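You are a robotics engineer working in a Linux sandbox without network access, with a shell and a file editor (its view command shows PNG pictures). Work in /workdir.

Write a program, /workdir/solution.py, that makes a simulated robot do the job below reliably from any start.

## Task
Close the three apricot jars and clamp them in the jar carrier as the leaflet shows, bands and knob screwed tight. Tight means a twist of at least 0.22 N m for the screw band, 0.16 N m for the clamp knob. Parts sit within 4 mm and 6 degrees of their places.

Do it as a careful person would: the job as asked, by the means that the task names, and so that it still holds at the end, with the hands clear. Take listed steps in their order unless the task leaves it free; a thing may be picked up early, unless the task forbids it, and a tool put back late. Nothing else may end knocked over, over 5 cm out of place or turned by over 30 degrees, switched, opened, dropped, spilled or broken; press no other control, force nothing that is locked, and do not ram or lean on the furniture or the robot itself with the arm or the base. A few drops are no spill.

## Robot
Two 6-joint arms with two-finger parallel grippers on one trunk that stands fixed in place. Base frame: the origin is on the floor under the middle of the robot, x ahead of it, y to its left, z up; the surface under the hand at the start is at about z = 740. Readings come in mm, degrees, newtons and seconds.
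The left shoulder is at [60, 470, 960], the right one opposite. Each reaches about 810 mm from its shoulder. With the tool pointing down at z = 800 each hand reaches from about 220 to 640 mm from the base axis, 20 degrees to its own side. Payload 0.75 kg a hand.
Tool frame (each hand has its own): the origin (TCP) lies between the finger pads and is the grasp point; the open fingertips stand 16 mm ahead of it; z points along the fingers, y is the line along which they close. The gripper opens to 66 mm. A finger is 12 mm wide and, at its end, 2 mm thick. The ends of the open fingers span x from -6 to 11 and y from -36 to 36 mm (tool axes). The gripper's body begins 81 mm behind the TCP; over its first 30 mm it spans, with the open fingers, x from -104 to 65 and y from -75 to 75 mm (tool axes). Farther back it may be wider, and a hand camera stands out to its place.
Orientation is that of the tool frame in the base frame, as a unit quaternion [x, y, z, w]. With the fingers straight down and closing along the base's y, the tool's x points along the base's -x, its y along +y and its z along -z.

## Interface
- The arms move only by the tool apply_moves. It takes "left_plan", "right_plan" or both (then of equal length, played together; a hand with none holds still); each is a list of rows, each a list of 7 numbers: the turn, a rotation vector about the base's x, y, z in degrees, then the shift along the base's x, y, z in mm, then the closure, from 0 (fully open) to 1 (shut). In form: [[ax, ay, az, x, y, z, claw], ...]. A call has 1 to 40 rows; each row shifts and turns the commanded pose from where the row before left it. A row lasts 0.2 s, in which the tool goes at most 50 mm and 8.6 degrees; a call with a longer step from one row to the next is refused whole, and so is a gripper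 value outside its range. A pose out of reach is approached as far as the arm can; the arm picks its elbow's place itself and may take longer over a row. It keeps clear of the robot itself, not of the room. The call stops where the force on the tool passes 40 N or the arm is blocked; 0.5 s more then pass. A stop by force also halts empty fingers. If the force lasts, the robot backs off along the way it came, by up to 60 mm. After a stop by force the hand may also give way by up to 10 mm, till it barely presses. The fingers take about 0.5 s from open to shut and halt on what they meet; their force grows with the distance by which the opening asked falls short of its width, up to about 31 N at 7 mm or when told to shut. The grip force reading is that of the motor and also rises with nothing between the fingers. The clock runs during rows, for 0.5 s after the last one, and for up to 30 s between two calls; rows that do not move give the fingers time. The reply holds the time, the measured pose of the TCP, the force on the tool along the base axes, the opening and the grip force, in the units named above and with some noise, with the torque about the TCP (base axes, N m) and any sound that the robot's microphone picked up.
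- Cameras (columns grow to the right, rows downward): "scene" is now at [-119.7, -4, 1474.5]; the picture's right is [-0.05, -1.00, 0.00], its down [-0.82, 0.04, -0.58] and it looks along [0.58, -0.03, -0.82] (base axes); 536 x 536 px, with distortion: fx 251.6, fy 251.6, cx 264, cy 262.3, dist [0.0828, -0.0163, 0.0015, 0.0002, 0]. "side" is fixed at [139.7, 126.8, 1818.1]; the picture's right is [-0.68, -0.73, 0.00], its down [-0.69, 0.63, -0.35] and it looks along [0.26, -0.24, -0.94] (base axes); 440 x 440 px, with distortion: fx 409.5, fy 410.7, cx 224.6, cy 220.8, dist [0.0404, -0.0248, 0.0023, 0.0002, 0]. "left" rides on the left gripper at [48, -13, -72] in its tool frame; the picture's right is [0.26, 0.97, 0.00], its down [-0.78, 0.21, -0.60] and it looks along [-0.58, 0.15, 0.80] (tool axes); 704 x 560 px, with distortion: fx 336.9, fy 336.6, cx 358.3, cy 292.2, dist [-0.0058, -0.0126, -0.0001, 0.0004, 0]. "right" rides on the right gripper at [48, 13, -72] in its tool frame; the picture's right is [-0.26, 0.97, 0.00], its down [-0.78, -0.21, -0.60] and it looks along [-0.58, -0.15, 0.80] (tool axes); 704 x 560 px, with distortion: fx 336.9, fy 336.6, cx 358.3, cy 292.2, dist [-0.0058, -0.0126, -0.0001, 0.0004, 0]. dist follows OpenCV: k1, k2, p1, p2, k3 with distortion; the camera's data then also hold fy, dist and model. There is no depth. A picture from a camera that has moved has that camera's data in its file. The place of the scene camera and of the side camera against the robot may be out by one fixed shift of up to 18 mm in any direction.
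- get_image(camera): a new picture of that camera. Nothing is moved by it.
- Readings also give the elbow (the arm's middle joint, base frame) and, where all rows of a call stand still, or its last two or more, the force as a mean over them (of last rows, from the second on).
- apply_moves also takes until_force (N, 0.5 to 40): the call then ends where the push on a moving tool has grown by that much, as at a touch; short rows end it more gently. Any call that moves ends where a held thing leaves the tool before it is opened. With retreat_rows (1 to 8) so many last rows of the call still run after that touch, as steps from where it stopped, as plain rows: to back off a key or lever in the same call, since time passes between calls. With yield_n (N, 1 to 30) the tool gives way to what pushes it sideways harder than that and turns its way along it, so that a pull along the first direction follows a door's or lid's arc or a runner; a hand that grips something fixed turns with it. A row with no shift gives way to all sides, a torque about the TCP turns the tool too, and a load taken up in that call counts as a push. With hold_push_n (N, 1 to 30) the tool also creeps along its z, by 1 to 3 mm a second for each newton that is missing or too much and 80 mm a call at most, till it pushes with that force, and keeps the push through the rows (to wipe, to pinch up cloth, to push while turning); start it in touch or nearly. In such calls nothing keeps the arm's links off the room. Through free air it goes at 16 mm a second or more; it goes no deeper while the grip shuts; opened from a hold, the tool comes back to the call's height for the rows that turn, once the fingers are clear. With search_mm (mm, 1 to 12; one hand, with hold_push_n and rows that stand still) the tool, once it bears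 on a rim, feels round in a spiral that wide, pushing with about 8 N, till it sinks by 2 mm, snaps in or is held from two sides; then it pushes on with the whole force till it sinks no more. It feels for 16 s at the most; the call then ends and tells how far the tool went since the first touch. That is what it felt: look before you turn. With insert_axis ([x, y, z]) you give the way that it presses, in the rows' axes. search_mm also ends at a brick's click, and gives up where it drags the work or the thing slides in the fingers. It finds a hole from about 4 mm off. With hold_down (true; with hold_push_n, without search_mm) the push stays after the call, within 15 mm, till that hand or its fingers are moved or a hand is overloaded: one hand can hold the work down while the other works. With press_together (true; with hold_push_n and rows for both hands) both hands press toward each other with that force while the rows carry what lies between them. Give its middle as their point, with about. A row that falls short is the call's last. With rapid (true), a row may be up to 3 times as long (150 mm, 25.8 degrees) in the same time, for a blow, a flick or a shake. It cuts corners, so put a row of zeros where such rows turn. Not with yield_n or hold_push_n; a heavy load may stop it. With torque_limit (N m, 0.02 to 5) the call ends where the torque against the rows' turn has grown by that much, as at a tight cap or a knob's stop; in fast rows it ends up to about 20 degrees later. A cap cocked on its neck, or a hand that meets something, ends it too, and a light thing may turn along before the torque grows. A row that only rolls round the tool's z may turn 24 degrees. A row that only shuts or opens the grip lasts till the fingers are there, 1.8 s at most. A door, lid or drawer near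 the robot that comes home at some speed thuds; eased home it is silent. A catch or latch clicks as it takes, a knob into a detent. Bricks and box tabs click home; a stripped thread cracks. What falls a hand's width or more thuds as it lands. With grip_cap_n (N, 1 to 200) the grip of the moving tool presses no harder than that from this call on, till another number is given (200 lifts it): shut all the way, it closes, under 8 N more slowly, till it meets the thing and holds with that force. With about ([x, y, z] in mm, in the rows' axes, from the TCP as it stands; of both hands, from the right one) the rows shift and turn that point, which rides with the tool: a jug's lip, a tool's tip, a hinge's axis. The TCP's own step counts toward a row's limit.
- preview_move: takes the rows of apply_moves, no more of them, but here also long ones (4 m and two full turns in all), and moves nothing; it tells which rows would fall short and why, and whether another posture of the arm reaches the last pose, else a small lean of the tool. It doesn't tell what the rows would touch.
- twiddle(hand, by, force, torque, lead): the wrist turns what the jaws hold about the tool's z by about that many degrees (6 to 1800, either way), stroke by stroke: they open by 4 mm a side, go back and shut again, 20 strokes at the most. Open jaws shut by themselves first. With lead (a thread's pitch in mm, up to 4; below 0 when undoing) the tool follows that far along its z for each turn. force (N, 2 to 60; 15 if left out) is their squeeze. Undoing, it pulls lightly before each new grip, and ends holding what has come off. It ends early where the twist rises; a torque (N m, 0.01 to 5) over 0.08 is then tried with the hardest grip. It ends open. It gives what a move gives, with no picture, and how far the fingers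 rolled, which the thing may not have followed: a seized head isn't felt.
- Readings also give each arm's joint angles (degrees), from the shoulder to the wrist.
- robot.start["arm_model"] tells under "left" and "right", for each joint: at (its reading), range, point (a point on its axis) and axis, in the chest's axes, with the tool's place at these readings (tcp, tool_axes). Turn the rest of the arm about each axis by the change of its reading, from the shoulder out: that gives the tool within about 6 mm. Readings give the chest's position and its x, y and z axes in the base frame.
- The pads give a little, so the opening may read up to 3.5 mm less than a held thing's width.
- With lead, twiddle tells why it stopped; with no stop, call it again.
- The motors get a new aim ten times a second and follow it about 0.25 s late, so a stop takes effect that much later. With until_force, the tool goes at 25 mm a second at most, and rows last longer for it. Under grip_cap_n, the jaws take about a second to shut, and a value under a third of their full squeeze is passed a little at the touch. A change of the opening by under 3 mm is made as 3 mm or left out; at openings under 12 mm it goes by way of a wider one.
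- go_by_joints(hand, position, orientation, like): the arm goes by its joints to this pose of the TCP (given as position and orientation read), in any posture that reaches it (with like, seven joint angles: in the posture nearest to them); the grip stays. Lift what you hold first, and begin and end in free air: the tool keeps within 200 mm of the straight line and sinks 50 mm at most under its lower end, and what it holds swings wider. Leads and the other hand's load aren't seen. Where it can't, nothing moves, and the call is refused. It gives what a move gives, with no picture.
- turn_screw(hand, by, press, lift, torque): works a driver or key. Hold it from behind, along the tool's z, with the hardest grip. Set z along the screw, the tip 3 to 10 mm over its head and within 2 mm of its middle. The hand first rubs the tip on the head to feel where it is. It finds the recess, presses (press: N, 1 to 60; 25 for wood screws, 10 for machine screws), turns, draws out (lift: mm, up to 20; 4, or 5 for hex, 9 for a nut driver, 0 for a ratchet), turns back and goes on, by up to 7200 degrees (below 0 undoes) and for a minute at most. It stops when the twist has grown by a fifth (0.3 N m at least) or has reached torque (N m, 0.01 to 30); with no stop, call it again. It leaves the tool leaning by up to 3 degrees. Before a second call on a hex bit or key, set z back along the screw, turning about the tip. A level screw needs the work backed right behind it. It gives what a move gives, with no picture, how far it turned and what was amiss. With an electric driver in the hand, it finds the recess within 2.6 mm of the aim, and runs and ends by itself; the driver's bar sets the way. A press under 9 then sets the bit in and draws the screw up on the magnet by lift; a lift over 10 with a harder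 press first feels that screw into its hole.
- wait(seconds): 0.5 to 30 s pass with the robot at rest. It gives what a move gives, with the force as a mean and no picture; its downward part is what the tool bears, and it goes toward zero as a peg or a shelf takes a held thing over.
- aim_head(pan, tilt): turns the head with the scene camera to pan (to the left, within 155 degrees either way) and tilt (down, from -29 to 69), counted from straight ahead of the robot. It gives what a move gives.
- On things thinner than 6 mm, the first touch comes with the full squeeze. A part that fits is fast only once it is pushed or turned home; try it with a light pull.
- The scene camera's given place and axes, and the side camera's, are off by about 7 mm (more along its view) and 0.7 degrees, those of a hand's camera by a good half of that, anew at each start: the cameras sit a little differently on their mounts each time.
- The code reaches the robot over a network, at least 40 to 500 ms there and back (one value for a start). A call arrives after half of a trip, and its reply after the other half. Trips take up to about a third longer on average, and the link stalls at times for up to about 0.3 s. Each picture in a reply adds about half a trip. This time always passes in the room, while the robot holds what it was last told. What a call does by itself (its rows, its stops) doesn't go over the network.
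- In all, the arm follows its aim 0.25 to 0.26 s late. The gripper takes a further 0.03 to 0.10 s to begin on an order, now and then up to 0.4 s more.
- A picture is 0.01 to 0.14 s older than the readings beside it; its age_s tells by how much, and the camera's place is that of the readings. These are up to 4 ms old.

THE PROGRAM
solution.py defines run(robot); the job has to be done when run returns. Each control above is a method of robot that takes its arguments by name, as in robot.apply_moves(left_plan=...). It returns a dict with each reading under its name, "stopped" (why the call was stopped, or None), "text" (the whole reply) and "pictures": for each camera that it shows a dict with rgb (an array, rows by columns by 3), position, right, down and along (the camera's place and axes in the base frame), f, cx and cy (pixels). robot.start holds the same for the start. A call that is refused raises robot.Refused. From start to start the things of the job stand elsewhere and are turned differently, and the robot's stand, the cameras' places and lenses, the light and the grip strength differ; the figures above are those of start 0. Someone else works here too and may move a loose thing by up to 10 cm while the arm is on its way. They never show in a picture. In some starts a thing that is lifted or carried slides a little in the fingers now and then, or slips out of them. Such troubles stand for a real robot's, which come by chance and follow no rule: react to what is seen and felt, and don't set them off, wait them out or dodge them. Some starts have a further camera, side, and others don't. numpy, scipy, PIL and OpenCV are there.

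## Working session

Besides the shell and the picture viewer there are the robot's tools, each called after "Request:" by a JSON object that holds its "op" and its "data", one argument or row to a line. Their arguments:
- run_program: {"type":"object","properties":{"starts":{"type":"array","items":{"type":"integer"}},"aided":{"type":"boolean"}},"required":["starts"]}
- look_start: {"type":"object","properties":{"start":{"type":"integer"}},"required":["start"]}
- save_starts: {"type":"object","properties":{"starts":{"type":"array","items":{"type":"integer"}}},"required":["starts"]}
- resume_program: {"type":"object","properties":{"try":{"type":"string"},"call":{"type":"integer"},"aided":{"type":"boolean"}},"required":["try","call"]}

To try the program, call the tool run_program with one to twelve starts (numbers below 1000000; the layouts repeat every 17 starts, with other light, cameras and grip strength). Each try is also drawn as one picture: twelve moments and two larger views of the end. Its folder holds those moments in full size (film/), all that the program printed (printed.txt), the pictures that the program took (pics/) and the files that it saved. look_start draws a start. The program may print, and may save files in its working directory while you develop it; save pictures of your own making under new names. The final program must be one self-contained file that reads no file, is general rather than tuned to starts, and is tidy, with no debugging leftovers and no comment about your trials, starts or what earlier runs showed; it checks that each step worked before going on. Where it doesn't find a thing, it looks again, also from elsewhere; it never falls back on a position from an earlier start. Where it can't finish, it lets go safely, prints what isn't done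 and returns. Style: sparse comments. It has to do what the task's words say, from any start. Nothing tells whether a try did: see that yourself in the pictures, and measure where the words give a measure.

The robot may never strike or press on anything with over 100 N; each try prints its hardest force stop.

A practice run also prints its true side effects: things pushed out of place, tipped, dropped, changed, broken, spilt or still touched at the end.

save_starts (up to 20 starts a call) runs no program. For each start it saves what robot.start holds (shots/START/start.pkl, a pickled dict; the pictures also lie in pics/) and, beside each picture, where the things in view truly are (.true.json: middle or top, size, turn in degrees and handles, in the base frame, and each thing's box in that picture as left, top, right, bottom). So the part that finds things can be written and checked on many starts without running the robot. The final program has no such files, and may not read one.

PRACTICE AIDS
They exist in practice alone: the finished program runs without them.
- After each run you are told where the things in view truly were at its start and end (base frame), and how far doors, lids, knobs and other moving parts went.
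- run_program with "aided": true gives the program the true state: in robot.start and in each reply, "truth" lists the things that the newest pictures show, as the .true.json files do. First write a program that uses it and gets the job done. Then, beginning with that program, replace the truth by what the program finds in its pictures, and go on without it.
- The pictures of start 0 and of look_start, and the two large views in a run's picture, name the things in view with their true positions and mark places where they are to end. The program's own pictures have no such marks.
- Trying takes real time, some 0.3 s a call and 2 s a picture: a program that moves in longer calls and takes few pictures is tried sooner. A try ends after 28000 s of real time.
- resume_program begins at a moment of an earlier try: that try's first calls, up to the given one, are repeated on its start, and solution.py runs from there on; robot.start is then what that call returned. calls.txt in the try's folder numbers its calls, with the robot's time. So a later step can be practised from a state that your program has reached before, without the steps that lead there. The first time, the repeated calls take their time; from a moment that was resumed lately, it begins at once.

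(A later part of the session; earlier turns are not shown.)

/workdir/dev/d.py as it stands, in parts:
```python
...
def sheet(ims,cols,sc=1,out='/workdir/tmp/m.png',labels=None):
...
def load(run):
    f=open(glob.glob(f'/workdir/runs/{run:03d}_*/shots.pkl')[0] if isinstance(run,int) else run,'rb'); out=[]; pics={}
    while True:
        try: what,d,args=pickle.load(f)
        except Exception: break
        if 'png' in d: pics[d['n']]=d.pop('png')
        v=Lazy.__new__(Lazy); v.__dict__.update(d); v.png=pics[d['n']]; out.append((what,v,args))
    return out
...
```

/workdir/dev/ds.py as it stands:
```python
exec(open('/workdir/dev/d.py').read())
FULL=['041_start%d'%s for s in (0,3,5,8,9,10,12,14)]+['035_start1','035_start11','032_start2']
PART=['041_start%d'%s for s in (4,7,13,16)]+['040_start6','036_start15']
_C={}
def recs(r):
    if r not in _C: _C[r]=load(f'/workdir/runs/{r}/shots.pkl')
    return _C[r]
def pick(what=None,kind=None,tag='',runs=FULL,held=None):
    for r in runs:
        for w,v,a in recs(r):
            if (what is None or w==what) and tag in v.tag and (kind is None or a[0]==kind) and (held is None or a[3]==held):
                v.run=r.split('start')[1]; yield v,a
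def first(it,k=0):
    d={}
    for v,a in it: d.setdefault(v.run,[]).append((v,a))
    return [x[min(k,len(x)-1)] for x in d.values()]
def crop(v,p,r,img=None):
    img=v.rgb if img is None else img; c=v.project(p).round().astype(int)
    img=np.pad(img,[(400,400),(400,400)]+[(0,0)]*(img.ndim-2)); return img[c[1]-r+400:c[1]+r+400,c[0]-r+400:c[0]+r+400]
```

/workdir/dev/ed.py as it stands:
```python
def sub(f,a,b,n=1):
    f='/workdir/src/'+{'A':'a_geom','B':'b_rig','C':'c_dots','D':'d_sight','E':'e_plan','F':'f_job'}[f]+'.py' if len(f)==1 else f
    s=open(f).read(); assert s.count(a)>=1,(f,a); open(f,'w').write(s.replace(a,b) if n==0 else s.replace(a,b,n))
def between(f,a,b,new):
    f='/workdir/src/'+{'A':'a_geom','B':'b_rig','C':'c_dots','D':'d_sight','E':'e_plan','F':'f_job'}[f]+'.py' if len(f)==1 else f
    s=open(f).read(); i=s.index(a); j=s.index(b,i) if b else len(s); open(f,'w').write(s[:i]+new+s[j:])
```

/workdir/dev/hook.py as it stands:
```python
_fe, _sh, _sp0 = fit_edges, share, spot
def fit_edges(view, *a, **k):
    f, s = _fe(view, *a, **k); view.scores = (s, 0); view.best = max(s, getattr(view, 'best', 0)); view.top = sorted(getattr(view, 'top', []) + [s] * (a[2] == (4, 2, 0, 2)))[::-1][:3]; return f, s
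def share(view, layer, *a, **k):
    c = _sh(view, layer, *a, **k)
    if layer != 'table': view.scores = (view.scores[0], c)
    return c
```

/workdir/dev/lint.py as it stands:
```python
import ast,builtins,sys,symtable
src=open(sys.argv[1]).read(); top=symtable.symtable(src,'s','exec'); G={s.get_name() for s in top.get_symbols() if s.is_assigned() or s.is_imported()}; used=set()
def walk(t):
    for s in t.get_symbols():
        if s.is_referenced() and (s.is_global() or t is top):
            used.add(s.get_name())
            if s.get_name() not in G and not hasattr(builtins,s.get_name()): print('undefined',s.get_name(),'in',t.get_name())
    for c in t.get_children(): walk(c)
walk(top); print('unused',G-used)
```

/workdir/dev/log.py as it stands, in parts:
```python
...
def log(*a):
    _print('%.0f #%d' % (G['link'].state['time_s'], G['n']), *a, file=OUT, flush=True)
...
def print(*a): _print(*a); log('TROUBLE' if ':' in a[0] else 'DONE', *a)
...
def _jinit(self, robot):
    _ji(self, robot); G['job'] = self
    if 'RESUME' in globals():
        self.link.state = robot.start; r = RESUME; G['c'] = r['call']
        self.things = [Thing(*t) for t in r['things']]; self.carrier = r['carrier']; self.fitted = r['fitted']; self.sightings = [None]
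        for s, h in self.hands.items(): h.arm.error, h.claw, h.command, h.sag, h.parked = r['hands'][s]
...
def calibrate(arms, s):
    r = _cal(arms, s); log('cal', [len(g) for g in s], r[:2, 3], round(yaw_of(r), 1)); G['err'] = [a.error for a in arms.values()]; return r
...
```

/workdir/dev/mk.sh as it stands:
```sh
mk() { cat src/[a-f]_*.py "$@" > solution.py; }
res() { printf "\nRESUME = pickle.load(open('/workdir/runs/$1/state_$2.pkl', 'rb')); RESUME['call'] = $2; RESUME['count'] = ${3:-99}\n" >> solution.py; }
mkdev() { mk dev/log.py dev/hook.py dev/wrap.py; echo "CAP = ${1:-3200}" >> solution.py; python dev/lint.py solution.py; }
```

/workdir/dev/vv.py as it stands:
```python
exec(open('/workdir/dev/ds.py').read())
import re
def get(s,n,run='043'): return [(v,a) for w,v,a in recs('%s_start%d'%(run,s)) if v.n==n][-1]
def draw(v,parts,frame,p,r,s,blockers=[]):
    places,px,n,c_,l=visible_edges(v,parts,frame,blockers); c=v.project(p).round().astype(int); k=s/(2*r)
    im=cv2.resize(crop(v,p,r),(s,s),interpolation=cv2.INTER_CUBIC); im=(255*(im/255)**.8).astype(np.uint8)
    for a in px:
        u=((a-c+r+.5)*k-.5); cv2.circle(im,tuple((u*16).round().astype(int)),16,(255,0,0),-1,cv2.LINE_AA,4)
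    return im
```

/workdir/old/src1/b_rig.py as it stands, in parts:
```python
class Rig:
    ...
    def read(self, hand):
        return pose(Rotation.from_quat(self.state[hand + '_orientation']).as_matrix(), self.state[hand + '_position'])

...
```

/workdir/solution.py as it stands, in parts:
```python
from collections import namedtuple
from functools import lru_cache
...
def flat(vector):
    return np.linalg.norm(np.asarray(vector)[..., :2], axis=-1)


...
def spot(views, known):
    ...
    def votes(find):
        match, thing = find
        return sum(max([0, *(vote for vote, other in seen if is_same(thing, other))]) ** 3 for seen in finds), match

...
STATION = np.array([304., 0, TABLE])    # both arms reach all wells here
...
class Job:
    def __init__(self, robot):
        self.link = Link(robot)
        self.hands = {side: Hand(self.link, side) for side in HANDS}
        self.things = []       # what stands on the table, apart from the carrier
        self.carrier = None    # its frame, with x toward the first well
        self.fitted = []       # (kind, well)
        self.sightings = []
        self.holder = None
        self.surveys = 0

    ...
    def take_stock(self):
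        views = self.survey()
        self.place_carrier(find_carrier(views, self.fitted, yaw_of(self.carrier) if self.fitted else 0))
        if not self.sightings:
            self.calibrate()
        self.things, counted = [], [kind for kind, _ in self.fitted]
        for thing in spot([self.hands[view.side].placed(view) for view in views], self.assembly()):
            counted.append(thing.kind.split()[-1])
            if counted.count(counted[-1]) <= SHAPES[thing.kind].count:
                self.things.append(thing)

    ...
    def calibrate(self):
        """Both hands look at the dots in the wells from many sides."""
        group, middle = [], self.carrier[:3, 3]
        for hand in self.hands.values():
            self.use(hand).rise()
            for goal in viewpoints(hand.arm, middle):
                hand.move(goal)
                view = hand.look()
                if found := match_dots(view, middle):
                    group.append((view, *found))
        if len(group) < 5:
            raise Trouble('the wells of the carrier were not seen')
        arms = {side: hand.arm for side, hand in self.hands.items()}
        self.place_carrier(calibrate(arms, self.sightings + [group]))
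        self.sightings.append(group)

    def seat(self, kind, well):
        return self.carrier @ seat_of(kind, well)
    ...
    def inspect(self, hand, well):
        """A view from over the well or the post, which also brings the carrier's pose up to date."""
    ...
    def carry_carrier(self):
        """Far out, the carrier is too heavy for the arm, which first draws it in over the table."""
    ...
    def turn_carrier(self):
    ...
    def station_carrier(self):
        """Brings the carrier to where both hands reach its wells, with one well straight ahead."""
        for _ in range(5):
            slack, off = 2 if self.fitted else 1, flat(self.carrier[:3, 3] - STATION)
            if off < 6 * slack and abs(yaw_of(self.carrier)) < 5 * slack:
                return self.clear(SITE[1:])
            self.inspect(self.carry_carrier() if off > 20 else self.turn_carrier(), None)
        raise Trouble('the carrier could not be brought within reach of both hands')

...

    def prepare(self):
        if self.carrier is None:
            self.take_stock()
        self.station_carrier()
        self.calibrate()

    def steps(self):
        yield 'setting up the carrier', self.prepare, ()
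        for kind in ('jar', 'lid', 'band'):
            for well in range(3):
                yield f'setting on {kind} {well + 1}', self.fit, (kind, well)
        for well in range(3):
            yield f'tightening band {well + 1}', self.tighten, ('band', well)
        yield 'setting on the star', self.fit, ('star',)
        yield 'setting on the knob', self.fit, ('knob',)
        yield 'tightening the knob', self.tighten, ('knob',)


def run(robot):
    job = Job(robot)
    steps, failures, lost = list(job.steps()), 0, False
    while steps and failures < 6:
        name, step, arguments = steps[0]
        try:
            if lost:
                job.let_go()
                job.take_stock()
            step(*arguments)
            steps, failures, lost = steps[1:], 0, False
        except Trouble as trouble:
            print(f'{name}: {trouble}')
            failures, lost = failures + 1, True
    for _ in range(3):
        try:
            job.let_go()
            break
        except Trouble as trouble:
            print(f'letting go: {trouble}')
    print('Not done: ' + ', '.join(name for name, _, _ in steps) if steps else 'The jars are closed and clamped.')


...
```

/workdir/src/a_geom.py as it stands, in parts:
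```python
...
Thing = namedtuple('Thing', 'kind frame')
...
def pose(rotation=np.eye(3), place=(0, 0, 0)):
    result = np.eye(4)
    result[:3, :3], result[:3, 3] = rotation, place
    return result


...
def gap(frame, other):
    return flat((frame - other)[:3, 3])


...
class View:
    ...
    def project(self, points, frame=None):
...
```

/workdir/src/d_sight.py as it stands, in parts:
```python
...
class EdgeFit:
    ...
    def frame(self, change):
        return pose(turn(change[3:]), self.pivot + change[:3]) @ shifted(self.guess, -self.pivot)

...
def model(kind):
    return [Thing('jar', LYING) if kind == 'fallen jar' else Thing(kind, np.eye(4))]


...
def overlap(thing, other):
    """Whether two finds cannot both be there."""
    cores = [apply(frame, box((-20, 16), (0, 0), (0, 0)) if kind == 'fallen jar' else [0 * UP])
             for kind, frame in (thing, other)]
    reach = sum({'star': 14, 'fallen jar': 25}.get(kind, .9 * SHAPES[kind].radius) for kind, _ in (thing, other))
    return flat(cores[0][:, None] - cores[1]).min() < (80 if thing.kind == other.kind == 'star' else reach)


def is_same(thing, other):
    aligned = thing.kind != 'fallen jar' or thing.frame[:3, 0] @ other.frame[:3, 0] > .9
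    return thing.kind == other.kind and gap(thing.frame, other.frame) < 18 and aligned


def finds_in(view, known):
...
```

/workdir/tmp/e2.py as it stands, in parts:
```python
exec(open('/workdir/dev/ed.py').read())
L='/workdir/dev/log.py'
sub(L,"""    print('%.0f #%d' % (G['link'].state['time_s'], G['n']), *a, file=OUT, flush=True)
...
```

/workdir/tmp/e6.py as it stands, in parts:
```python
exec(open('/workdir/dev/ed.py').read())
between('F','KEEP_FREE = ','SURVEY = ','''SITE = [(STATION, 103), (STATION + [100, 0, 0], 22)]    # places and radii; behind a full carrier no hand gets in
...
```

```bash
cd /workdir; cat > tmp/e.py <<'E'
exec(open('/workdir/dev/ed.py').read())
sub('F','''        self.sightings = []
''','''        self.sightings = []
        self.calibrated = False
''')
sub('F','''        if not self.sightings:
            self.calibrate()''','''        if not self.calibrated:
            self.calibrate()''')
sub('F','''        """Both hands look at the dots in the wells from many sides."""''',
'''        """The hands look at the dots in the wells from many sides, which both can do only at the station."""''')
sub('F','''        self.sightings.append(group)
''','''        self.sightings.append(group)
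        self.calibrated = flat(self.carrier[:3, 3] - STATION) < 20
''')
sub('F','''            self.inspect(self.carry_carrier() if off > 20 else self.turn_carrier(), None)
''','''            hand = self.turn_carrier() if off < 20 else self.carry_carrier()
            if self.calibrated:
                self.inspect(hand, None)
            else:
                self.take_stock()
''')
between('F','    def prepare(self):','    def steps(self):','')
sub('F',"self.prepare, ()","self.station_carrier, ()")
sub('F',"steps, failures, lost = list(job.steps()), 0, False","steps, failures, lost = list(job.steps()), 0, True")
sub('/workdir/dev/log.py',"self.sightings = [None]","self.calibrated = True; self.let_go, self.take_stock, lg, ts = (lambda: setattr(self, 'let_go', lg)), (lambda: setattr(self, 'take_stock', ts)), self.let_go, self.take_stock")
E
python tmp/e.py; . dev/mk.sh; mk; python dev/lint.py solution.py; mkdev 3600 >/dev/null
```

```text
unused {'run', '_'}
```

Request:
{"op": "run_program", "data": {
  "starts": [42,43,45,47,48,49,50,53,54,55,56,58],
  "aided": false
}}

```text
start 42: the program ran to its end; ended at 2089 s after 1022 calls; force stops 0; side effects: none; picture: runs/050_start42/film.png
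truly, at the start (base frame, mm): jar carrier middle [593.0, 33.0, 806.0], turned -142.0 degrees; apricot jar middle [314.0, 398.0, 785.0], turned -154.0 degrees; sealing lid middle [428.0, -4.0, 746.0], turned 1.0 degrees; apricot jar middle [489.0, 201.0, 785.0], turned -90.0 degrees; sealing lid middle [414.0, 86.0, 746.0], turned 103.0 degrees; apricot jar middle [422.0, 407.0, 785.0], turned 135.0 degrees; sealing lid middle [400.0, -127.0, 746.0], turned 38.0 degrees; clamp star middle [641.0, 268.0, 748.0], turned -180.0 degrees; screw band middle [611.0, -371.0, 750.0], turned 139.0 degrees; screw band middle [503.0, -281.0, 750.0], turned 162.0 degrees; screw band middle [587.0, -274.0, 750.0], turned -175.0 degrees; clamp knob middle [415.0, -269.0, 754.0], turned -139.0 degrees
truly, at the end (base frame, mm): jar carrier middle [302.0, 1.0, 806.0], turned 149.0 degrees; apricot jar middle [355.0, 1.0, 793.0], turned -137.0 degrees; sealing lid middle [354.0, 2.0, 838.0], turned -48.0 degrees; apricot jar middle [275.0, -43.0, 793.0], turned -180.0 degrees; sealing lid middle [276.0, 46.0, 838.0], turned 91.0 degrees; apricot jar middle [276.0, 46.0, 793.0], turned 80.0 degrees; sealing lid middle [275.0, -42.0, 838.0], turned 49.0 degrees; clamp star middle [294.0, -13.0, 856.0], turned 151.0 degrees; screw band middle [276.0, 46.0, 838.0], turned 62.0 degrees; screw band middle [355.0, 1.0, 838.0], turned -51.0 degrees; screw band middle [275.0, -43.0, 838.0], turned 42.0 degrees; clamp knob middle [302.0, 1.0, 879.0], turned 42.0 degrees
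The jars are closed and clamped.

start 43: the program ran to its end; ended at 1962 s after 1113 calls; force stops 0; side effects: none; picture: runs/050_start43/film.png
truly, at the start (base frame, mm): jar carrier middle [411.0, -68.0, 806.0], turned -27.0 degrees; apricot jar middle [353.0, 125.0, 785.0], turned -165.0 degrees; sealing lid middle [350.0, -298.0, 746.0], turned 171.0 degrees; apricot jar middle [479.0, 254.0, 785.0], turned -126.0 degrees; sealing lid middle [607.0, -121.0, 746.0], turned -73.0 degrees; apricot jar middle [636.0, 367.0, 785.0], turned -74.0 degrees; sealing lid middle [693.0, -230.0, 746.0], turned -155.0 degrees; clamp star middle [662.0, 127.0, 748.0], turned 89.0 degrees; screw band middle [623.0, -334.0, 750.0], turned -109.0 degrees; screw band middle [515.0, -360.0, 750.0], turned -29.0 degrees; screw band middle [626.0, -455.0, 750.0], turned 89.0 degrees; clamp knob middle [506.0, -227.0, 754.0], turned -112.0 degrees
truly, at the end (base frame, mm): jar carrier middle [305.0, 1.0, 806.0], turned 30.0 degrees; apricot jar middle [357.0, 1.0, 793.0], turned -116.0 degrees; sealing lid middle [356.0, 1.0, 838.0], turned 141.0 degrees; apricot jar middle [279.0, 45.0, 793.0], turned -162.0 degrees; sealing lid middle [279.0, 45.0, 838.0], turned 12.0 degrees; apricot jar middle [279.0, -43.0, 793.0], turned 178.0 degrees; sealing lid middle [280.0, -43.0, 838.0], turned -116.0 degrees; clamp star middle [297.0, 15.0, 856.0], turned 30.0 degrees; screw band middle [279.0, -43.0, 838.0], turned 112.0 degrees; screw band middle [357.0, 1.0, 838.0], turned 134.0 degrees; screw band middle [279.0, 45.0, 838.0], turned -1.0 degrees; clamp knob middle [305.0, 1.0, 879.0], turned -87.0 degrees
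The jars are closed and clamped.

start 45: the program ran to its end; ended at 1944 s after 1143 calls; force stops 0; side effects: none; picture: runs/050_start45/film.png
truly, at the start (base frame, mm): jar carrier middle [370.0, -37.0, 806.0], turned -1.0 degrees; apricot jar middle [310.0, 117.0, 785.0], turned -105.0 degrees; sealing lid middle [572.0, -172.0, 746.0], turned 144.0 degrees; apricot jar middle [451.0, 306.0, 785.0], turned 177.0 degrees; sealing lid middle [454.0, -594.0, 746.0], turned -112.0 degrees; apricot jar middle [656.0, -72.0, 785.0], turned 136.0 degrees; sealing lid middle [651.0, -184.0, 746.0], turned 66.0 degrees; clamp star middle [579.0, 113.0, 748.0], turned -152.0 degrees; screw band middle [497.0, -261.0, 750.0], turned 29.0 degrees; screw band middle [599.0, -347.0, 750.0], turned -89.0 degrees; screw band middle [670.0, -268.0, 750.0], turned -15.0 degrees; clamp knob middle [486.0, -493.0, 754.0], turned -31.0 degrees
truly, at the end (base frame, mm): jar carrier middle [301.0, -4.0, 806.0], turned 30.0 degrees; apricot jar middle [352.0, -4.0, 793.0], turned -50.0 degrees; sealing lid middle [276.0, 41.0, 838.0], turned -123.0 degrees; apricot jar middle [276.0, 41.0, 793.0], turned 148.0 degrees; sealing lid middle [352.0, -4.0, 838.0], turned -95.0 degrees; apricot jar middle [276.0, -48.0, 793.0], turned 160.0 degrees; sealing lid middle [276.0, -48.0, 838.0], turned 98.0 degrees; clamp star middle [294.0, -18.0, 856.0], turned 150.0 degrees; screw band middle [352.0, -4.0, 838.0], turned 166.0 degrees; screw band middle [276.0, 41.0, 838.0], turned -165.0 degrees; screw band middle [276.0, -48.0, 838.0], turned -158.0 degrees; clamp knob middle [301.0, -4.0, 879.0], turned 42.0 degrees
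setting on the star: the left arm was stopped in row 12 (left hand): the held thing left the tool
The jars are closed and clamped.

start 47: the program ran to its end; ended at 2164 s after 1000 calls; force stops 0; side effects: none; picture: runs/050_start47/film.png
truly, at the start (base frame, mm): jar carrier middle [574.0, 80.0, 806.0], turned -78.0 degrees; apricot jar middle [375.0, 134.0, 785.0], turned 30.0 degrees; sealing lid middle [426.0, 236.0, 746.0], turned -154.0 degrees; apricot jar middle [260.0, 304.0, 785.0], turned -6.0 degrees; sealing lid middle [652.0, -87.0, 746.0], turned -68.0 degrees; apricot jar middle [535.0, 578.0, 785.0], turned -50.0 degrees; sealing lid middle [690.0, -174.0, 746.0], turned 169.0 degrees; clamp star middle [647.0, 342.0, 748.0], turned -5.0 degrees; screw band middle [314.0, -294.0, 750.0], turned 20.0 degrees; screw band middle [546.0, -218.0, 750.0], turned -178.0 degrees; screw band middle [407.0, -92.0, 750.0], turned 99.0 degrees; clamp knob middle [536.0, -354.0, 754.0], turned -89.0 degrees
truly, at the end (base frame, mm): jar carrier middle [300.0, 2.0, 806.0], turned -90.0 degrees; apricot jar middle [274.0, 46.0, 793.0], turned 18.0 degrees; sealing lid middle [352.0, 2.0, 838.0], turned -123.0 degrees; apricot jar middle [352.0, 2.0, 793.0], turned 31.0 degrees; sealing lid middle [275.0, -42.0, 838.0], turned -40.0 degrees; apricot jar middle [274.0, -42.0, 793.0], turned 178.0 degrees; sealing lid middle [274.0, 46.0, 838.0], turned -92.0 degrees; clamp star middle [316.0, 2.0, 856.0], turned -89.0 degrees; screw band middle [352.0, 2.0, 838.0], turned 162.0 degrees; screw band middle [274.0, -42.0, 838.0], turned 29.0 degrees; screw band middle [274.0, 46.0, 838.0], turned 46.0 degrees; clamp knob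 middle [300.0, 2.0, 879.0], turned -60.0 degrees
setting on jar 3: the fallen jar is not where it was
The jars are closed and clamped.

start 48: the program ran to its end; ended at 1979 s after 1117 calls; force stops 0; side effects: none; picture: runs/050_start48/film.png
truly, at the start (base frame, mm): jar carrier middle [559.0, -11.0, 806.0], turned -103.0 degrees; apricot jar middle [391.0, -85.0, 785.0], turned -47.0 degrees; sealing lid middle [499.0, -173.0, 746.0], turned 112.0 degrees; apricot jar middle [589.0, 389.0, 785.0], turned -162.0 degrees; sealing lid middle [544.0, -261.0, 746.0], turned -89.0 degrees; apricot jar middle [320.0, 151.0, 785.0], turned 135.0 degrees; sealing lid middle [544.0, -496.0, 746.0], turned 141.0 degrees; clamp star middle [529.0, 229.0, 748.0], turned -107.0 degrees; screw band middle [692.0, -323.0, 750.0], turned -67.0 degrees; screw band middle [394.0, -326.0, 750.0], turned -10.0 degrees; screw band middle [673.0, -201.0, 750.0], turned 99.0 degrees; clamp knob middle [575.0, -200.0, 754.0], turned 83.0 degrees
truly, at the end (base frame, mm): jar carrier middle [304.0, 1.0, 806.0], turned -92.0 degrees; apricot jar middle [278.0, 46.0, 793.0], turned 23.0 degrees; sealing lid middle [356.0, -1.0, 838.0], turned 80.0 degrees; apricot jar middle [277.0, -43.0, 793.0], turned 84.0 degrees; sealing lid middle [278.0, -42.0, 838.0], turned -57.0 degrees; apricot jar middle [356.0, -1.0, 793.0], turned -175.0 degrees; sealing lid middle [279.0, 46.0, 838.0], turned -97.0 degrees; clamp star middle [319.0, 0.0, 856.0], turned -91.0 degrees; screw band middle [278.0, 46.0, 838.0], turned -144.0 degrees; screw band middle [356.0, -1.0, 838.0], turned 142.0 degrees; screw band middle [277.0, -43.0, 838.0], turned -50.0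 degrees; clamp knob middle [304.0, 1.0, 879.0], turned -6.0 degrees
setting up the carrier: the right arm does not reach [488. -77. 976.]
The jars are closed and clamped.

start 49: the program ran to its end; ended at 2579 s after 1187 calls; force stops 0; side effects: none; picture: runs/050_start49/film.png
truly, at the start (base frame, mm): jar carrier middle [523.0, 39.0, 806.0], turned -96.0 degrees; apricot jar middle [356.0, 238.0, 785.0], turned -41.0 degrees; sealing lid middle [585.0, -249.0, 746.0], turned 97.0 degrees; apricot jar middle [403.0, 387.0, 785.0], turned -146.0 degrees; sealing lid middle [345.0, 34.0, 746.0], turned 98.0 degrees; apricot jar middle [392.0, 502.0, 785.0], turned 45.0 degrees; sealing lid middle [584.0, -349.0, 746.0], turned -75.0 degrees; clamp star middle [560.0, 291.0, 748.0], turned -88.0 degrees; screw band middle [598.0, -149.0, 750.0], turned 10.0 degrees; screw band middle [426.0, -180.0, 750.0], turned 156.0 degrees; screw band middle [368.0, -346.0, 750.0], turned -63.0 degrees; clamp knob middle [675.0, -103.0, 754.0], turned 118.0 degrees
truly, at the end (base frame, mm): jar carrier middle [302.0, -2.0, 806.0], turned -90.0 degrees; apricot jar middle [276.0, -46.0, 793.0], turned -126.0 degrees; sealing lid middle [276.0, -45.0, 838.0], turned 137.0 degrees; apricot jar middle [275.0, 43.0, 793.0], turned 165.0 degrees; sealing lid middle [354.0, -3.0, 838.0], turned 152.0 degrees; apricot jar middle [354.0, -4.0, 793.0], turned 40.0 degrees; sealing lid middle [275.0, 43.0, 838.0], turned 38.0 degrees; clamp star middle [318.0, -2.0, 856.0], turned -90.0 degrees; screw band middle [276.0, -46.0, 838.0], turned -144.0 degrees; screw band middle [275.0, 43.0, 838.0], turned 43.0 degrees; screw band middle [354.0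, -4.0, 838.0], turned 77.0 degrees; clamp knob middle [302.0, -2.0, 879.0], turned 164.0 degrees
setting up the carrier: the left arm was stopped in row 10 (left hand): the held thing left the tool
setting on lid 3: the right arm was stopped in row 5 (right hand): the held thing left the tool
The jars are closed and clamped.

start 50: the program ran to its end; ended at 1844 s after 1059 calls; force stops 0; side effects: none; picture: runs/050_start50/film.png
truly, at the start (base frame, mm): jar carrier middle [392.0, 41.0, 806.0], turned 31.0 degrees; apricot jar middle [648.0, 174.0, 785.0], turned 48.0 degrees; sealing lid middle [647.0, -217.0, 746.0], turned 65.0 degrees; apricot jar middle [470.0, 274.0, 785.0], turned 1.0 degrees; sealing lid middle [647.0, -336.0, 746.0], turned -169.0 degrees; apricot jar middle [265.0, 211.0, 785.0], turned 169.0 degrees; sealing lid middle [346.0, -147.0, 746.0], turned 161.0 degrees; clamp star middle [563.0, 442.0, 748.0], turned 31.0 degrees; screw band middle [324.0, -276.0, 750.0], turned -166.0 degrees; screw band middle [414.0, -274.0, 750.0], turned -62.0 degrees; screw band middle [602.0, -103.0, 750.0], turned 162.0 degrees; clamp knob middle [550.0, 21.0, 754.0], turned -1.0 degrees
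truly, at the end (base frame, mm): jar carrier middle [298.0, 3.0, 806.0], turned 30.0 degrees; apricot jar middle [272.0, -41.0, 793.0], turned -45.0 degrees; sealing lid middle [272.0, -41.0, 838.0], turned 102.0 degrees; apricot jar middle [272.0, 47.0, 793.0], turned -33.0 degrees; sealing lid middle [272.0, 47.0, 838.0], turned -62.0 degrees; apricot jar middle [350.0, 4.0, 793.0], turned -140.0 degrees; sealing lid middle [351.0, 5.0, 838.0], turned 114.0 degrees; clamp star middle [289.0, 17.0, 856.0], turned 30.0 degrees; screw band middle [350.0, 4.0, 838.0], turned -26.0 degrees; screw band middle [272.0, 47.0, 838.0], turned -169.0 degrees; screw band middle [272.0, -41.0, 838.0], turned 2.0 degrees; clamp knob middle [298.0, 3.0, 879.0], turned -13.0 degrees
The jars are closed and clamped.

start 53: the program ran to its end; ended at 2054 s after 1090 calls; force stops 0; side effects: none; picture: runs/050_start53/film.png
truly, at the start (base frame, mm): jar carrier middle [322.0, -8.0, 806.0], turned -107.0 degrees; apricot jar middle [558.0, 253.0, 785.0], turned -51.0 degrees; sealing lid middle [456.0, -439.0, 746.0], turned 53.0 degrees; apricot jar middle [416.0, 312.0, 785.0], turned -140.0 degrees; sealing lid middle [655.0, -175.0, 746.0], turned -157.0 degrees; apricot jar middle [520.0, 368.0, 785.0], turned -161.0 degrees; sealing lid middle [302.0, -317.0, 746.0], turned -44.0 degrees; clamp star middle [592.0, 21.0, 748.0], turned 115.0 degrees; screw band middle [539.0, -178.0, 750.0], turned 121.0 degrees; screw band middle [724.0, -322.0, 750.0], turned 127.0 degrees; screw band middle [457.0, -276.0, 750.0], turned -89.0 degrees; clamp knob middle [661.0, -418.0, 754.0], turned -81.0 degrees
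truly, at the end (base frame, mm): jar carrier middle [303.0, 1.0, 806.0], turned -91.0 degrees; apricot jar middle [276.0, -43.0, 793.0], turned -148.0 degrees; sealing lid middle [276.0, 46.0, 838.0], turned 167.0 degrees; apricot jar middle [354.0, -1.0, 793.0], turned -127.0 degrees; sealing lid middle [276.0, -42.0, 838.0], turned -124.0 degrees; apricot jar middle [277.0, 46.0, 793.0], turned 151.0 degrees; sealing lid middle [354.0, 0.0, 838.0], turned -77.0 degrees; clamp star middle [295.0, 14.0, 856.0], turned 29.0 degrees; screw band middle [277.0, 46.0, 838.0], turned 24.0 degrees; screw band middle [276.0, -43.0, 838.0], turned -17.0 degrees; screw band middle [354.0, -1.0, 838.0], turned 58.0 degrees; clamp knob middle [303.0, 1.0, 879.0], turned -16.0 degrees
setting on jar 1: the jar is not where it was
The jars are closed and clamped.

start 54: the program ran to its end; ended at 2121 s after 1060 calls; force stops 0; side effects: none; picture: runs/050_start54/film.png
truly, at the start (base frame, mm): jar carrier middle [569.0, -83.0, 806.0], turned -79.0 degrees; apricot jar middle [475.0, 392.0, 785.0], turned -178.0 degrees; sealing lid middle [412.0, -369.0, 746.0], turned -148.0 degrees; apricot jar middle [459.0, 229.0, 785.0], turned -84.0 degrees; sealing lid middle [311.0, -141.0, 746.0], turned 60.0 degrees; apricot jar middle [295.0, -38.0, 785.0], turned -41.0 degrees; sealing lid middle [569.0, -285.0, 746.0], turned 6.0 degrees; clamp star middle [610.0, 176.0, 748.0], turned -87.0 degrees; screw band middle [683.0, -356.0, 750.0], turned 54.0 degrees; screw band middle [398.0, -6.0, 750.0], turned 162.0 degrees; screw band middle [595.0, -430.0, 750.0], turned -95.0 degrees; clamp knob middle [560.0, -224.0, 754.0], turned 177.0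 degrees
truly, at the end (base frame, mm): jar carrier middle [303.0, -2.0, 806.0], turned -89.0 degrees; apricot jar middle [354.0, -2.0, 793.0], turned -167.0 degrees; sealing lid middle [355.0, -1.0, 838.0], turned -165.0 degrees; apricot jar middle [278.0, -48.0, 793.0], turned -174.0 degrees; sealing lid middle [277.0, 44.0, 838.0], turned 110.0 degrees; apricot jar middle [277.0, 43.0, 793.0], turned 20.0 degrees; sealing lid middle [278.0, -48.0, 838.0], turned 46.0 degrees; clamp star middle [319.0, -2.0, 856.0], turned -89.0 degrees; screw band middle [278.0, -48.0, 838.0], turned -96.0 degrees; screw band middle [354.0, -2.0, 838.0], turned -77.0 degrees; screw band middle [277.0, 43.0, 838.0], turned -162.0 degrees; clamp knob middle [303.0, -2.0, 879.0], turned 176.0 degrees
The jars are closed and clamped.

start 55: the program ran to its end; ended at 1929 s after 1033 calls; force stops 0; side effects: none; picture: runs/050_start55/film.png
truly, at the start (base frame, mm): jar carrier middle [517.0, -49.0, 806.0], turned -90.0 degrees; apricot jar middle [354.0, 79.0, 785.0], turned 174.0 degrees; sealing lid middle [539.0, -216.0, 746.0], turned -152.0 degrees; apricot jar middle [397.0, 437.0, 785.0], turned -177.0 degrees; sealing lid middle [266.0, -298.0, 746.0], turned -37.0 degrees; apricot jar middle [389.0, 290.0, 785.0], turned 22.0 degrees; sealing lid middle [628.0, -343.0, 746.0], turned 10.0 degrees; clamp star middle [602.0, 182.0, 748.0], turned -118.0 degrees; screw band middle [363.0, -265.0, 750.0], turned 88.0 degrees; screw band middle [334.0, -4.0, 750.0], turned -178.0 degrees; screw band middle [443.0, -279.0, 750.0], turned -67.0 degrees; clamp knob middle [552.0, -417.0, 754.0], turned -14.0 degrees
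truly, at the end (base frame, mm): jar carrier middle [304.0, -3.0, 806.0], turned -90.0 degrees; apricot jar middle [278.0, -48.0, 793.0], turned 107.0 degrees; sealing lid middle [277.0, 42.0, 838.0], turned -57.0 degrees; apricot jar middle [356.0, -3.0, 793.0], turned -171.0 degrees; sealing lid middle [357.0, -3.0, 838.0], turned -78.0 degrees; apricot jar middle [278.0, 42.0, 793.0], turned -10.0 degrees; sealing lid middle [278.0, -47.0, 838.0], turned 57.0 degrees; clamp star middle [295.0, -16.0, 856.0], turned 149.0 degrees; screw band middle [278.0, 42.0, 838.0], turned -24.0 degrees; screw band middle [356.0, -3.0, 838.0], turned -61.0 degrees; screw band middle [278.0, -48.0, 838.0], turned 124.0 degrees; clamp knob middle [304.0, -3.0, 879.0], turned 48.0 degrees
The jars are closed and clamped.

start 56: the program ran to its end; ended at 1656 s after 960 calls; force stops 0; side effects: none; picture: runs/050_start56/film.png
truly, at the start (base frame, mm): jar carrier middle [577.0, 112.0, 806.0], turned 66.0 degrees; apricot jar middle [337.0, 467.0, 785.0], turned -132.0 degrees; sealing lid middle [450.0, -72.0, 746.0], turned -22.0 degrees; apricot jar middle [367.0, 336.0, 785.0], turned 13.0 degrees; sealing lid middle [393.0, 185.0, 746.0], turned 74.0 degrees; apricot jar middle [283.0, 122.0, 785.0], turned 30.0 degrees; sealing lid middle [515.0, -341.0, 746.0], turned -110.0 degrees; clamp star middle [607.0, 500.0, 748.0], turned -122.0 degrees; screw band middle [609.0, -270.0, 750.0], turned 3.0 degrees; screw band middle [437.0, -222.0, 750.0], turned 125.0 degrees; screw band middle [287.0, -252.0, 750.0], turned -164.0 degrees; clamp knob middle [608.0, -58.0, 754.0], turned -127.0 degrees
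truly, at the end (base frame, mm): jar carrier middle [306.0, -3.0, 806.0], turned 30.0 degrees; apricot jar middle [357.0, -3.0, 793.0], turned -130.0 degrees; sealing lid middle [281.0, -47.0, 838.0], turned 18.0 degrees; apricot jar middle [280.0, 41.0, 793.0], turned -22.0 degrees; sealing lid middle [356.0, -3.0, 838.0], turned 118.0 degrees; apricot jar middle [281.0, -48.0, 793.0], turned -34.0 degrees; sealing lid middle [280.0, 41.0, 838.0], turned -6.0 degrees; clamp star middle [298.0, -17.0, 856.0], turned 150.0 degrees; screw band middle [281.0, -48.0, 838.0], turned -139.0 degrees; screw band middle [280.0, 41.0, 838.0], turned 36.0 degrees; screw band middle [357.0, -3.0, 838.0], turned -54.0 degrees; clamp knob middle [306.0, -3.0, 879.0], turned 139.0 degrees
The jars are closed and clamped.

start 58: the program ran to its end; ended at 1929 s after 1030 calls; force stops 0; side effects: none; picture: runs/050_start58/film.png
truly, at the start (base frame, mm): jar carrier middle [373.0, 73.0, 806.0], turned -170.0 degrees; apricot jar middle [584.0, -99.0, 785.0], turned 145.0 degrees; sealing lid middle [364.0, -316.0, 746.0], turned -46.0 degrees; apricot jar middle [520.0, 427.0, 785.0], turned -141.0 degrees; sealing lid middle [505.0, -258.0, 746.0], turned 54.0 degrees; apricot jar middle [401.0, 225.0, 785.0], turned 77.0 degrees; sealing lid middle [523.0, -477.0, 746.0], turned -85.0 degrees; clamp star middle [650.0, 139.0, 748.0], turned -177.0 degrees; screw band middle [389.0, -96.0, 750.0], turned 171.0 degrees; screw band middle [636.0, -243.0, 750.0], turned 153.0 degrees; screw band middle [529.0, -386.0, 750.0], turned 160.0 degrees; clamp knob middle [315.0, -166.0, 754.0], turned 117.0 degrees
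truly, at the end (base frame, mm): jar carrier middle [308.0, 2.0, 806.0], turned 150.0 degrees; apricot jar middle [282.0, -42.0, 793.0], turned 166.0 degrees; sealing lid middle [360.0, 2.0, 838.0], turned -76.0 degrees; apricot jar middle [282.0, 47.0, 793.0], turned 162.0 degrees; sealing lid middle [282.0, -41.0, 838.0], turned 85.0 degrees; apricot jar middle [359.0, 2.0, 793.0], turned 111.0 degrees; sealing lid middle [283.0, 46.0, 838.0], turned 37.0 degrees; clamp star middle [300.0, -12.0, 856.0], turned 151.0 degrees; screw band middle [282.0, 47.0, 838.0], turned 45.0 degrees; screw band middle [282.0, -42.0, 838.0], turned -15.0 degrees; screw band middle [359.0, 2.0, 838.0], turned -36.0 degrees; clamp knob middle [308.0, 2.0, 879.0], turned 135.0 degrees
The jars are closed and clamped.
```

```bash
cd /workdir; cp -r src old/src_050; grep -E "stock|fallen|found|cal " runs/050_start47/out.txt | cut -c1-150; echo; grep -B3 -A4 "does not reach" runs/050_start48/out.txt | cut -c1-150; grep -E "force|SOUND|refused|short|BAD|NONE" runs/050_*/out.txt | cut -c10-130; grep -h " cal " runs/050_*/out.txt | cut -d' ' -f4-6 | cut -d']' -f1 | tr '\n' ';'
```

```text
63 #14 found [568.6 101.5] 12 [[55.5 36.5 34.9]]
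107 #26 cal [11] [579.1  71.7] -109.1
107 #26 stock b(410,-97) l(655,-97) b(544,-224) l(690,-181) b(312,-297) k(532,-361) s(652,317) l(432,229) j(267,297) j(380,128) f(576,577)
238 #42 found [309.2  -0.9] -15 [[79.8 79.4 42. ]]
296 #56 cal [11, 14] [307.   -1.7] 104.5
296 #56 stock l(651,-94) b(544,-223) l(430,230) b(409,-95) s(650,316) l(689,-182) b(311,-296) k(531,-360) j(377,127) j(264,299) f(574,574)
522 #79 NONE fallen jar shift/pick/grab [26.8  0. ]
522 #79 TROUBLE setting on jar 3: the fallen jar is not where it was
584 #93 found [303.5  -0.2] -1 [[72.5 71.8 70.9]]
584 #93 stock b(544,-223) b(408,-95) l(652,-94) l(688,-180) s(650,316) k(531,-360) l(429,230) b(311,-296) j(544,570)

159 #37 m lid clear/shift/put_aside [ 0.1  0.1 -0.1  0.  -0.1 -0. ] [100. 100.]
162 #38 m lid put_aside/touch_down [-0.1  0.   0.   0.1 -0.3  0. ] [100. 100.]
182 #40 c station_carrier/carry_carrier/grab [ 0.2 -2.  -0.  -0.6 -0.1  0.1] 68
193 #40 TROUBLE setting up the carrier: the right arm does not reach [488. -77. 976.]
277 #54 found [308.6   2.3] 7 [[79.3 78.7 37.4]]
323 #68 cal [13, 13] [308.2   0.3] -113.1
323 #68 stock l(550,-496) l(545,-258) b(693,-322) l(510,-369) s(514,233) k(575,-201) b(676,-201) b(394,-326) j(591,389) j(320,150) j(392,-199)
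323 #68 setting up the carrier call 207
start42/out.txt:210 #38 force 32 touch_down/lower/nudge/_send2 
start43/out.txt:1606 #190 sits star [-0.2  0.8  0.2  1.1 -0.4 -8.1] BAD
start45/out.txt:1465 #178 SOUND heard: thud
start45/out.txt:1465 #178 force 5 pick/rise/move/_send2 stopped in row 12 (left hand): the held thing left the tool; the 
start47/out.txt:522 #79 NONE fallen jar shift/pick/grab [26.8  0. ]
start49/out.txt:211 #35 force 4 travel/rise/move/_send2 stopped in row 10 (left hand): the held thing left the tool; the 
start49/out.txt:1052 #149 force 9 pick/rise/move/_send2 stopped in row 5 (right hand): the held thing left the tool; the 
start53/out.txt:317 #64 NONE jar fit/pick/grab [12.8  0. ]
start53/out.txt:1626 #192 sits star [ 0.   0.8 -1.1  1.  -1.5 -3.7] BAD
start54/out.txt:212 #37 force 31 touch_down/lower/nudge/_send2 
[14;[14, 13;[13;[13, 14;[11;[11, 13;[11;[11, 14;[13;[13, 13;[14;[14, 14;[14, 14, 13;[14;[14, 14;[14;[14, 14;[9;[9, 14;[14;[14, 14;[8;[8, 14;[14;[14, 14;
```

```bash
cd /workdir; cat > tmp/a.py <<'E'
exec(open('/workdir/dev/vv.py').read())
ims=[];p=np.array([541,572,780.])
A=[(v,a) for w,v,a in recs('050_start47') if w=='spot' and (v.n<=42 or 78<=v.n<=93)]
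for v,a in A:
    px=v.project(p)
    if 0<px[0]<650 and 0<px[1]<560:
        known=[Thing(*h) for h in a[0]]
        r=[(t.kind[0],*t.frame[:2,3].round().astype(int).tolist(),round(float(m),2)) for m,t in finds_in(v,known) if flat(t.frame[:3,3]-p)<70]
        print(v.n,v.pose[:3,3].round(),r)
        if r and len(ims)<6:
            F=[t for m,t in finds_in(v,known) if flat(t.frame[:3,3]-p)<70]
            for k in ('jar','fallen jar'):
                for t in [t for t in F if t.kind==k][:1]: ims.append(draw(v,model(k),t.frame,p,75,240))
sheet(ims,6,.8)
E
python tmp/a.py
```

```text
1 [ 196.  491. 1136.] [('j', 549, 572, 0.53), ('f', 572, 576, 0.63), ('f', 576, 577, 0.69)]
2 [ 406.  461. 1141.] [('j', 550, 575, 0.47)]
5 [ 324.  284. 1142.] []
29 [ 171.  518. 1134.] [('j', 544, 570, 0.54), ('f', 547, 571, 0.5), ('f', 575, 574, 0.62)]
30 [ 380.  486. 1139.] [('j', 547, 572, 0.44)]
33 [ 302.  314. 1140.] []
78 [529. 554. 996.] [('j', 544, 570, 0.63)]
80 [ 190.  476. 1136.] [('j', 544, 571, 0.51), ('f', 571, 578, 0.67), ('f', 561, 575, 0.54)]
81 [ 401.  443. 1138.] [('j', 547, 574, 0.46)]
84 [ 324.  270. 1141.] [('j', 544, 573, 0.54)]
```

View /workdir/tmp/m.png

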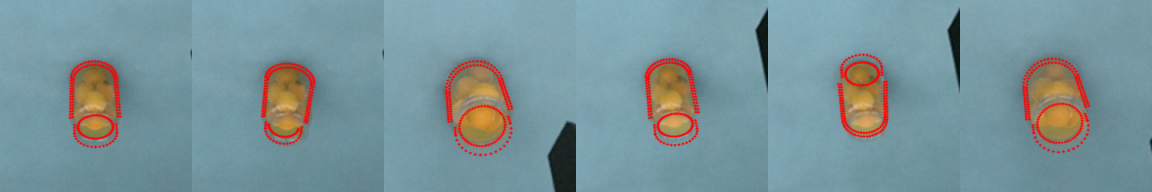

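```bash
cd /workdir; cat > tmp/a.py <<'E'
exec(open('/workdir/dev/vv.py').read())
import os
LOOKS={k:LOOKS[k] for k in ('jar','fallen jar')}
for r in sys.argv[1:]:
    A=[(v,a) for w,v,a in load(f'/workdir/runs/{r}/shots.pkl') if w=='spot' and 'survey' in v.tag]
    N=12 if r<'042' else 14
    for i in range(0,min(len(A),5*N),N):
        vs=[v for v,a in A[i:i+N]]; known=[Thing(*h) for h in A[i][1][0]]
        F=[list(finds_in(v,known)) for v in vs]; al=sum(F,[]); done=[]
        for m,t in sorted(al,key=lambda x:-x[0]):
            if t.kind!='fallen jar' or any(gap(t.frame,d.frame)<60 for d in done): continue
            done.append(t); out=[]
            for k in LOOKS:
                L=[[round(float(max([0]+[m2 for m2,o in f if is_same(x,o)])),2) for f in F] for _,x in al if x.kind==k and overlap(x,t)]
                out.append([x for x in max(L,key=lambda l:sum(np.array(l)**2)) if x] if L else [])
            T=[x['tilt'] for v in vs for x in (v.truth or []) if x['name'].endswith('jar') and flat(np.array(x['centre'])-t.frame[:3,3])<60]
            print(r,i,t.frame[:2,3].round(),'truth tilt',T[:1],'jar',out[0],'fallen',out[1],flush=True)
        for v in vs: v.__dict__.pop('rgb',0)
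E
grep -l " f(" runs/04*/out.txt runs/050*/out.txt | cut -d/ -f2 | tr '\n' ' '; echo; timeout 560 python tmp/a.py $(grep -l " f(" runs/04[3-9]*/out.txt runs/050*/out.txt | cut -d/ -f2) 041_start7 2>&1 | tail -40
```

```text
042_start7 043_start22 043_start4 046_start19 046_start25 046_start30 050_start47 
043_start22 0 [377. 355.] truth tilt [0] jar [0.56, 0.52, 0.63] fallen [0.51]
043_start22 14 [511. 295.] truth tilt [0] jar [0.66, 0.49, 0.69, 0.49, 0.51] fallen [0.55]
043_start22 14 [379. 353.] truth tilt [0] jar [0.44, 0.55, 0.63] fallen [0.52]
043_start22 28 [420. 366.] truth tilt [90] jar [] fallen [0.6, 0.75, 0.66]
043_start4 0 [400. 444.] truth tilt [0] jar [0.61, 0.82, 0.47, 0.65, 0.72] fallen [0.57]
043_start4 0 [404. 305.] truth tilt [0] jar [0.54, 0.52, 0.6] fallen [0.53]
043_start4 0 [351. 102.] truth tilt [0] jar [0.65] fallen [0.52]
043_start4 14 [445. 335.] truth tilt [91] jar [0.43, 0.4] fallen [0.62, 0.74, 0.67, 0.65]
043_start4 14 [525. 338.] truth tilt [0] jar [0.46, 0.49, 0.45] fallen [0.52]
043_start4 28 [444. 334.] truth tilt [91] jar [0.52] fallen [0.57, 0.68]
043_start4 28 [531. 337.] truth tilt [0] jar [0.46, 0.42, 0.48, 0.46, 0.54] fallen [0.59]
046_start19 0 [542. 358.] truth tilt [0] jar [0.66, 0.49, 0.61, 0.42, 0.53] fallen [0.57]
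046_start19 14 [365. 263.] truth tilt [90] jar [0.43] fallen [0.65, 0.52]
046_start19 14 [572. 240.] truth tilt [0] jar [0.57, 0.56, 0.56, 0.55, 0.41] fallen [0.55]
046_start19 14 [552. 351.] truth tilt [0] jar [0.6, 0.51, 0.46, 0.53] fallen [0.54]
046_start25 14 [403. 344.] truth tilt [89] jar [0.42] fallen [0.62]
046_start25 14 [497. 186.] truth tilt [0] jar [0.69, 0.72, 0.51] fallen [0.52]
046_start30 0 [566. 574.] truth tilt [0] jar [0.73, 0.49] fallen [0.64]
046_start30 14 [573. 575.] truth tilt [0] jar [0.67, 0.45] fallen [0.65]
046_start30 28 [570. 577.] truth tilt [0] jar [0.67, 0.49, 0.63, 0.46] fallen [0.64]
050_start47 0 [576. 577.] truth tilt [] jar [0.53, 0.47] fallen [0.69]
050_start47 0 [387. 111.] truth tilt [] jar [0.55, 0.59, 0.52, 0.44] fallen [0.53]
050_start47 14 [575. 574.] truth tilt [] jar [0.54, 0.44] fallen [0.62]
050_start47 28 [571. 578.] truth tilt [] jar [0.51, 0.46, 0.54] fallen [0.67]
041_start7 0 [ 589. -125.] truth tilt [0] jar [0.7, 0.64, 0.55, 0.58] fallen [0.55]
041_start7 0 [534. 441.] truth tilt [0] jar [0.54, 0.59] fallen [0.51]
041_start7 12 [457. 413.] truth tilt [91] jar [] fallen [0.69, 0.64]
041_start7 12 [ 593. -102.] truth tilt [0] jar [0.54, 0.59, 0.47, 0.6] fallen [0.57]
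041_start7 24 [622. -99.] truth tilt [0] jar [0.47, 0.61, 0.46, 0.56] fallen [0.56]
041_start7 36 [ 396. -448.] truth tilt [90] jar [] fallen [0.8]
```

```bash
cd /workdir; cat > tmp/e.py <<'E'
exec(open('/workdir/dev/ed.py').read())
sub('D',"if is_same(thing, other))]) ** 3 for seen in finds), match","if is_same(thing, other))]) for seen in finds), match")
sub('A','from collections import namedtuple','''"""Closes three jars and clamps them in their carrier.

The hand cameras find the parts by their colours and outlines, and the dots in the carrier's wells calibrate the arms.
The carrier is brought between the arms and filled in the leaflet's order; one hand holds a jar while the other screws.
"""
from collections import namedtuple''')
E
python tmp/e.py; . dev/mk.sh; mk; python dev/lint.py solution.py; timeout 400 python dev/sp.py 046_start30 046_start4 046_start25 046_start19 043_start22 043_start4 046_start21 046_start26 2>&1 | tail -8 | cut -c1-700; mkdev 3600 >/dev/null
```

```text
unused {'_', 'run'}
30 0 11 close jar 0.50 0.67 | 30 14 9 close jar 0.39 0.76 | 4 0 11 | 4 14 11 | 25 0 11 | 25 14 10 | 19 0 11 | 19 14 11 | 22 0 11 | 22 14 11 | 4 0 11 | 4 14 10 | 21 0 11 | 26 0 11 close jar 0.70 0.65 | jar 35 match,n,gap,rival [0.2  0.32 0.57 1.53] [1. 2. 3. 5.] [ 0.49  1.53  3.52 13.9 ] [0.   0.   0.13 0.76]
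fallen jar 3 match,n,gap,rival [0.24 0.28 0.42 1.43] [1.  1.2 2.  5. ] [3.41 3.59 4.29 4.97] [0.07 0.07 0.08 0.31]
lid 42 match,n,gap,rival [2. 3. 4. 6.] [2. 3. 4. 6.] [0.22 1.2  2.48 8.7 ] [0. 0. 0. 0.]
band 42 match,n,gap,rival [0.67 1.   3.   5.7 ] [1. 1. 3. 6.] [0.91 1.3  2.79 6.61] [0. 0. 0. 0.]
knob 14 match,n,gap,rival [1.28 1.43 2.15 3.51] [2. 3. 4. 7.] [1.63 2.01 3.47 7.55] [0. 0. 0. 0.]
star 14 match,n,gap,rival [1.93 2.08 3.46 4.31] [2.  2.3 4.  5. ] [ 1.23  2.07  3.13 11.01] [0. 0. 0. 0.]
```

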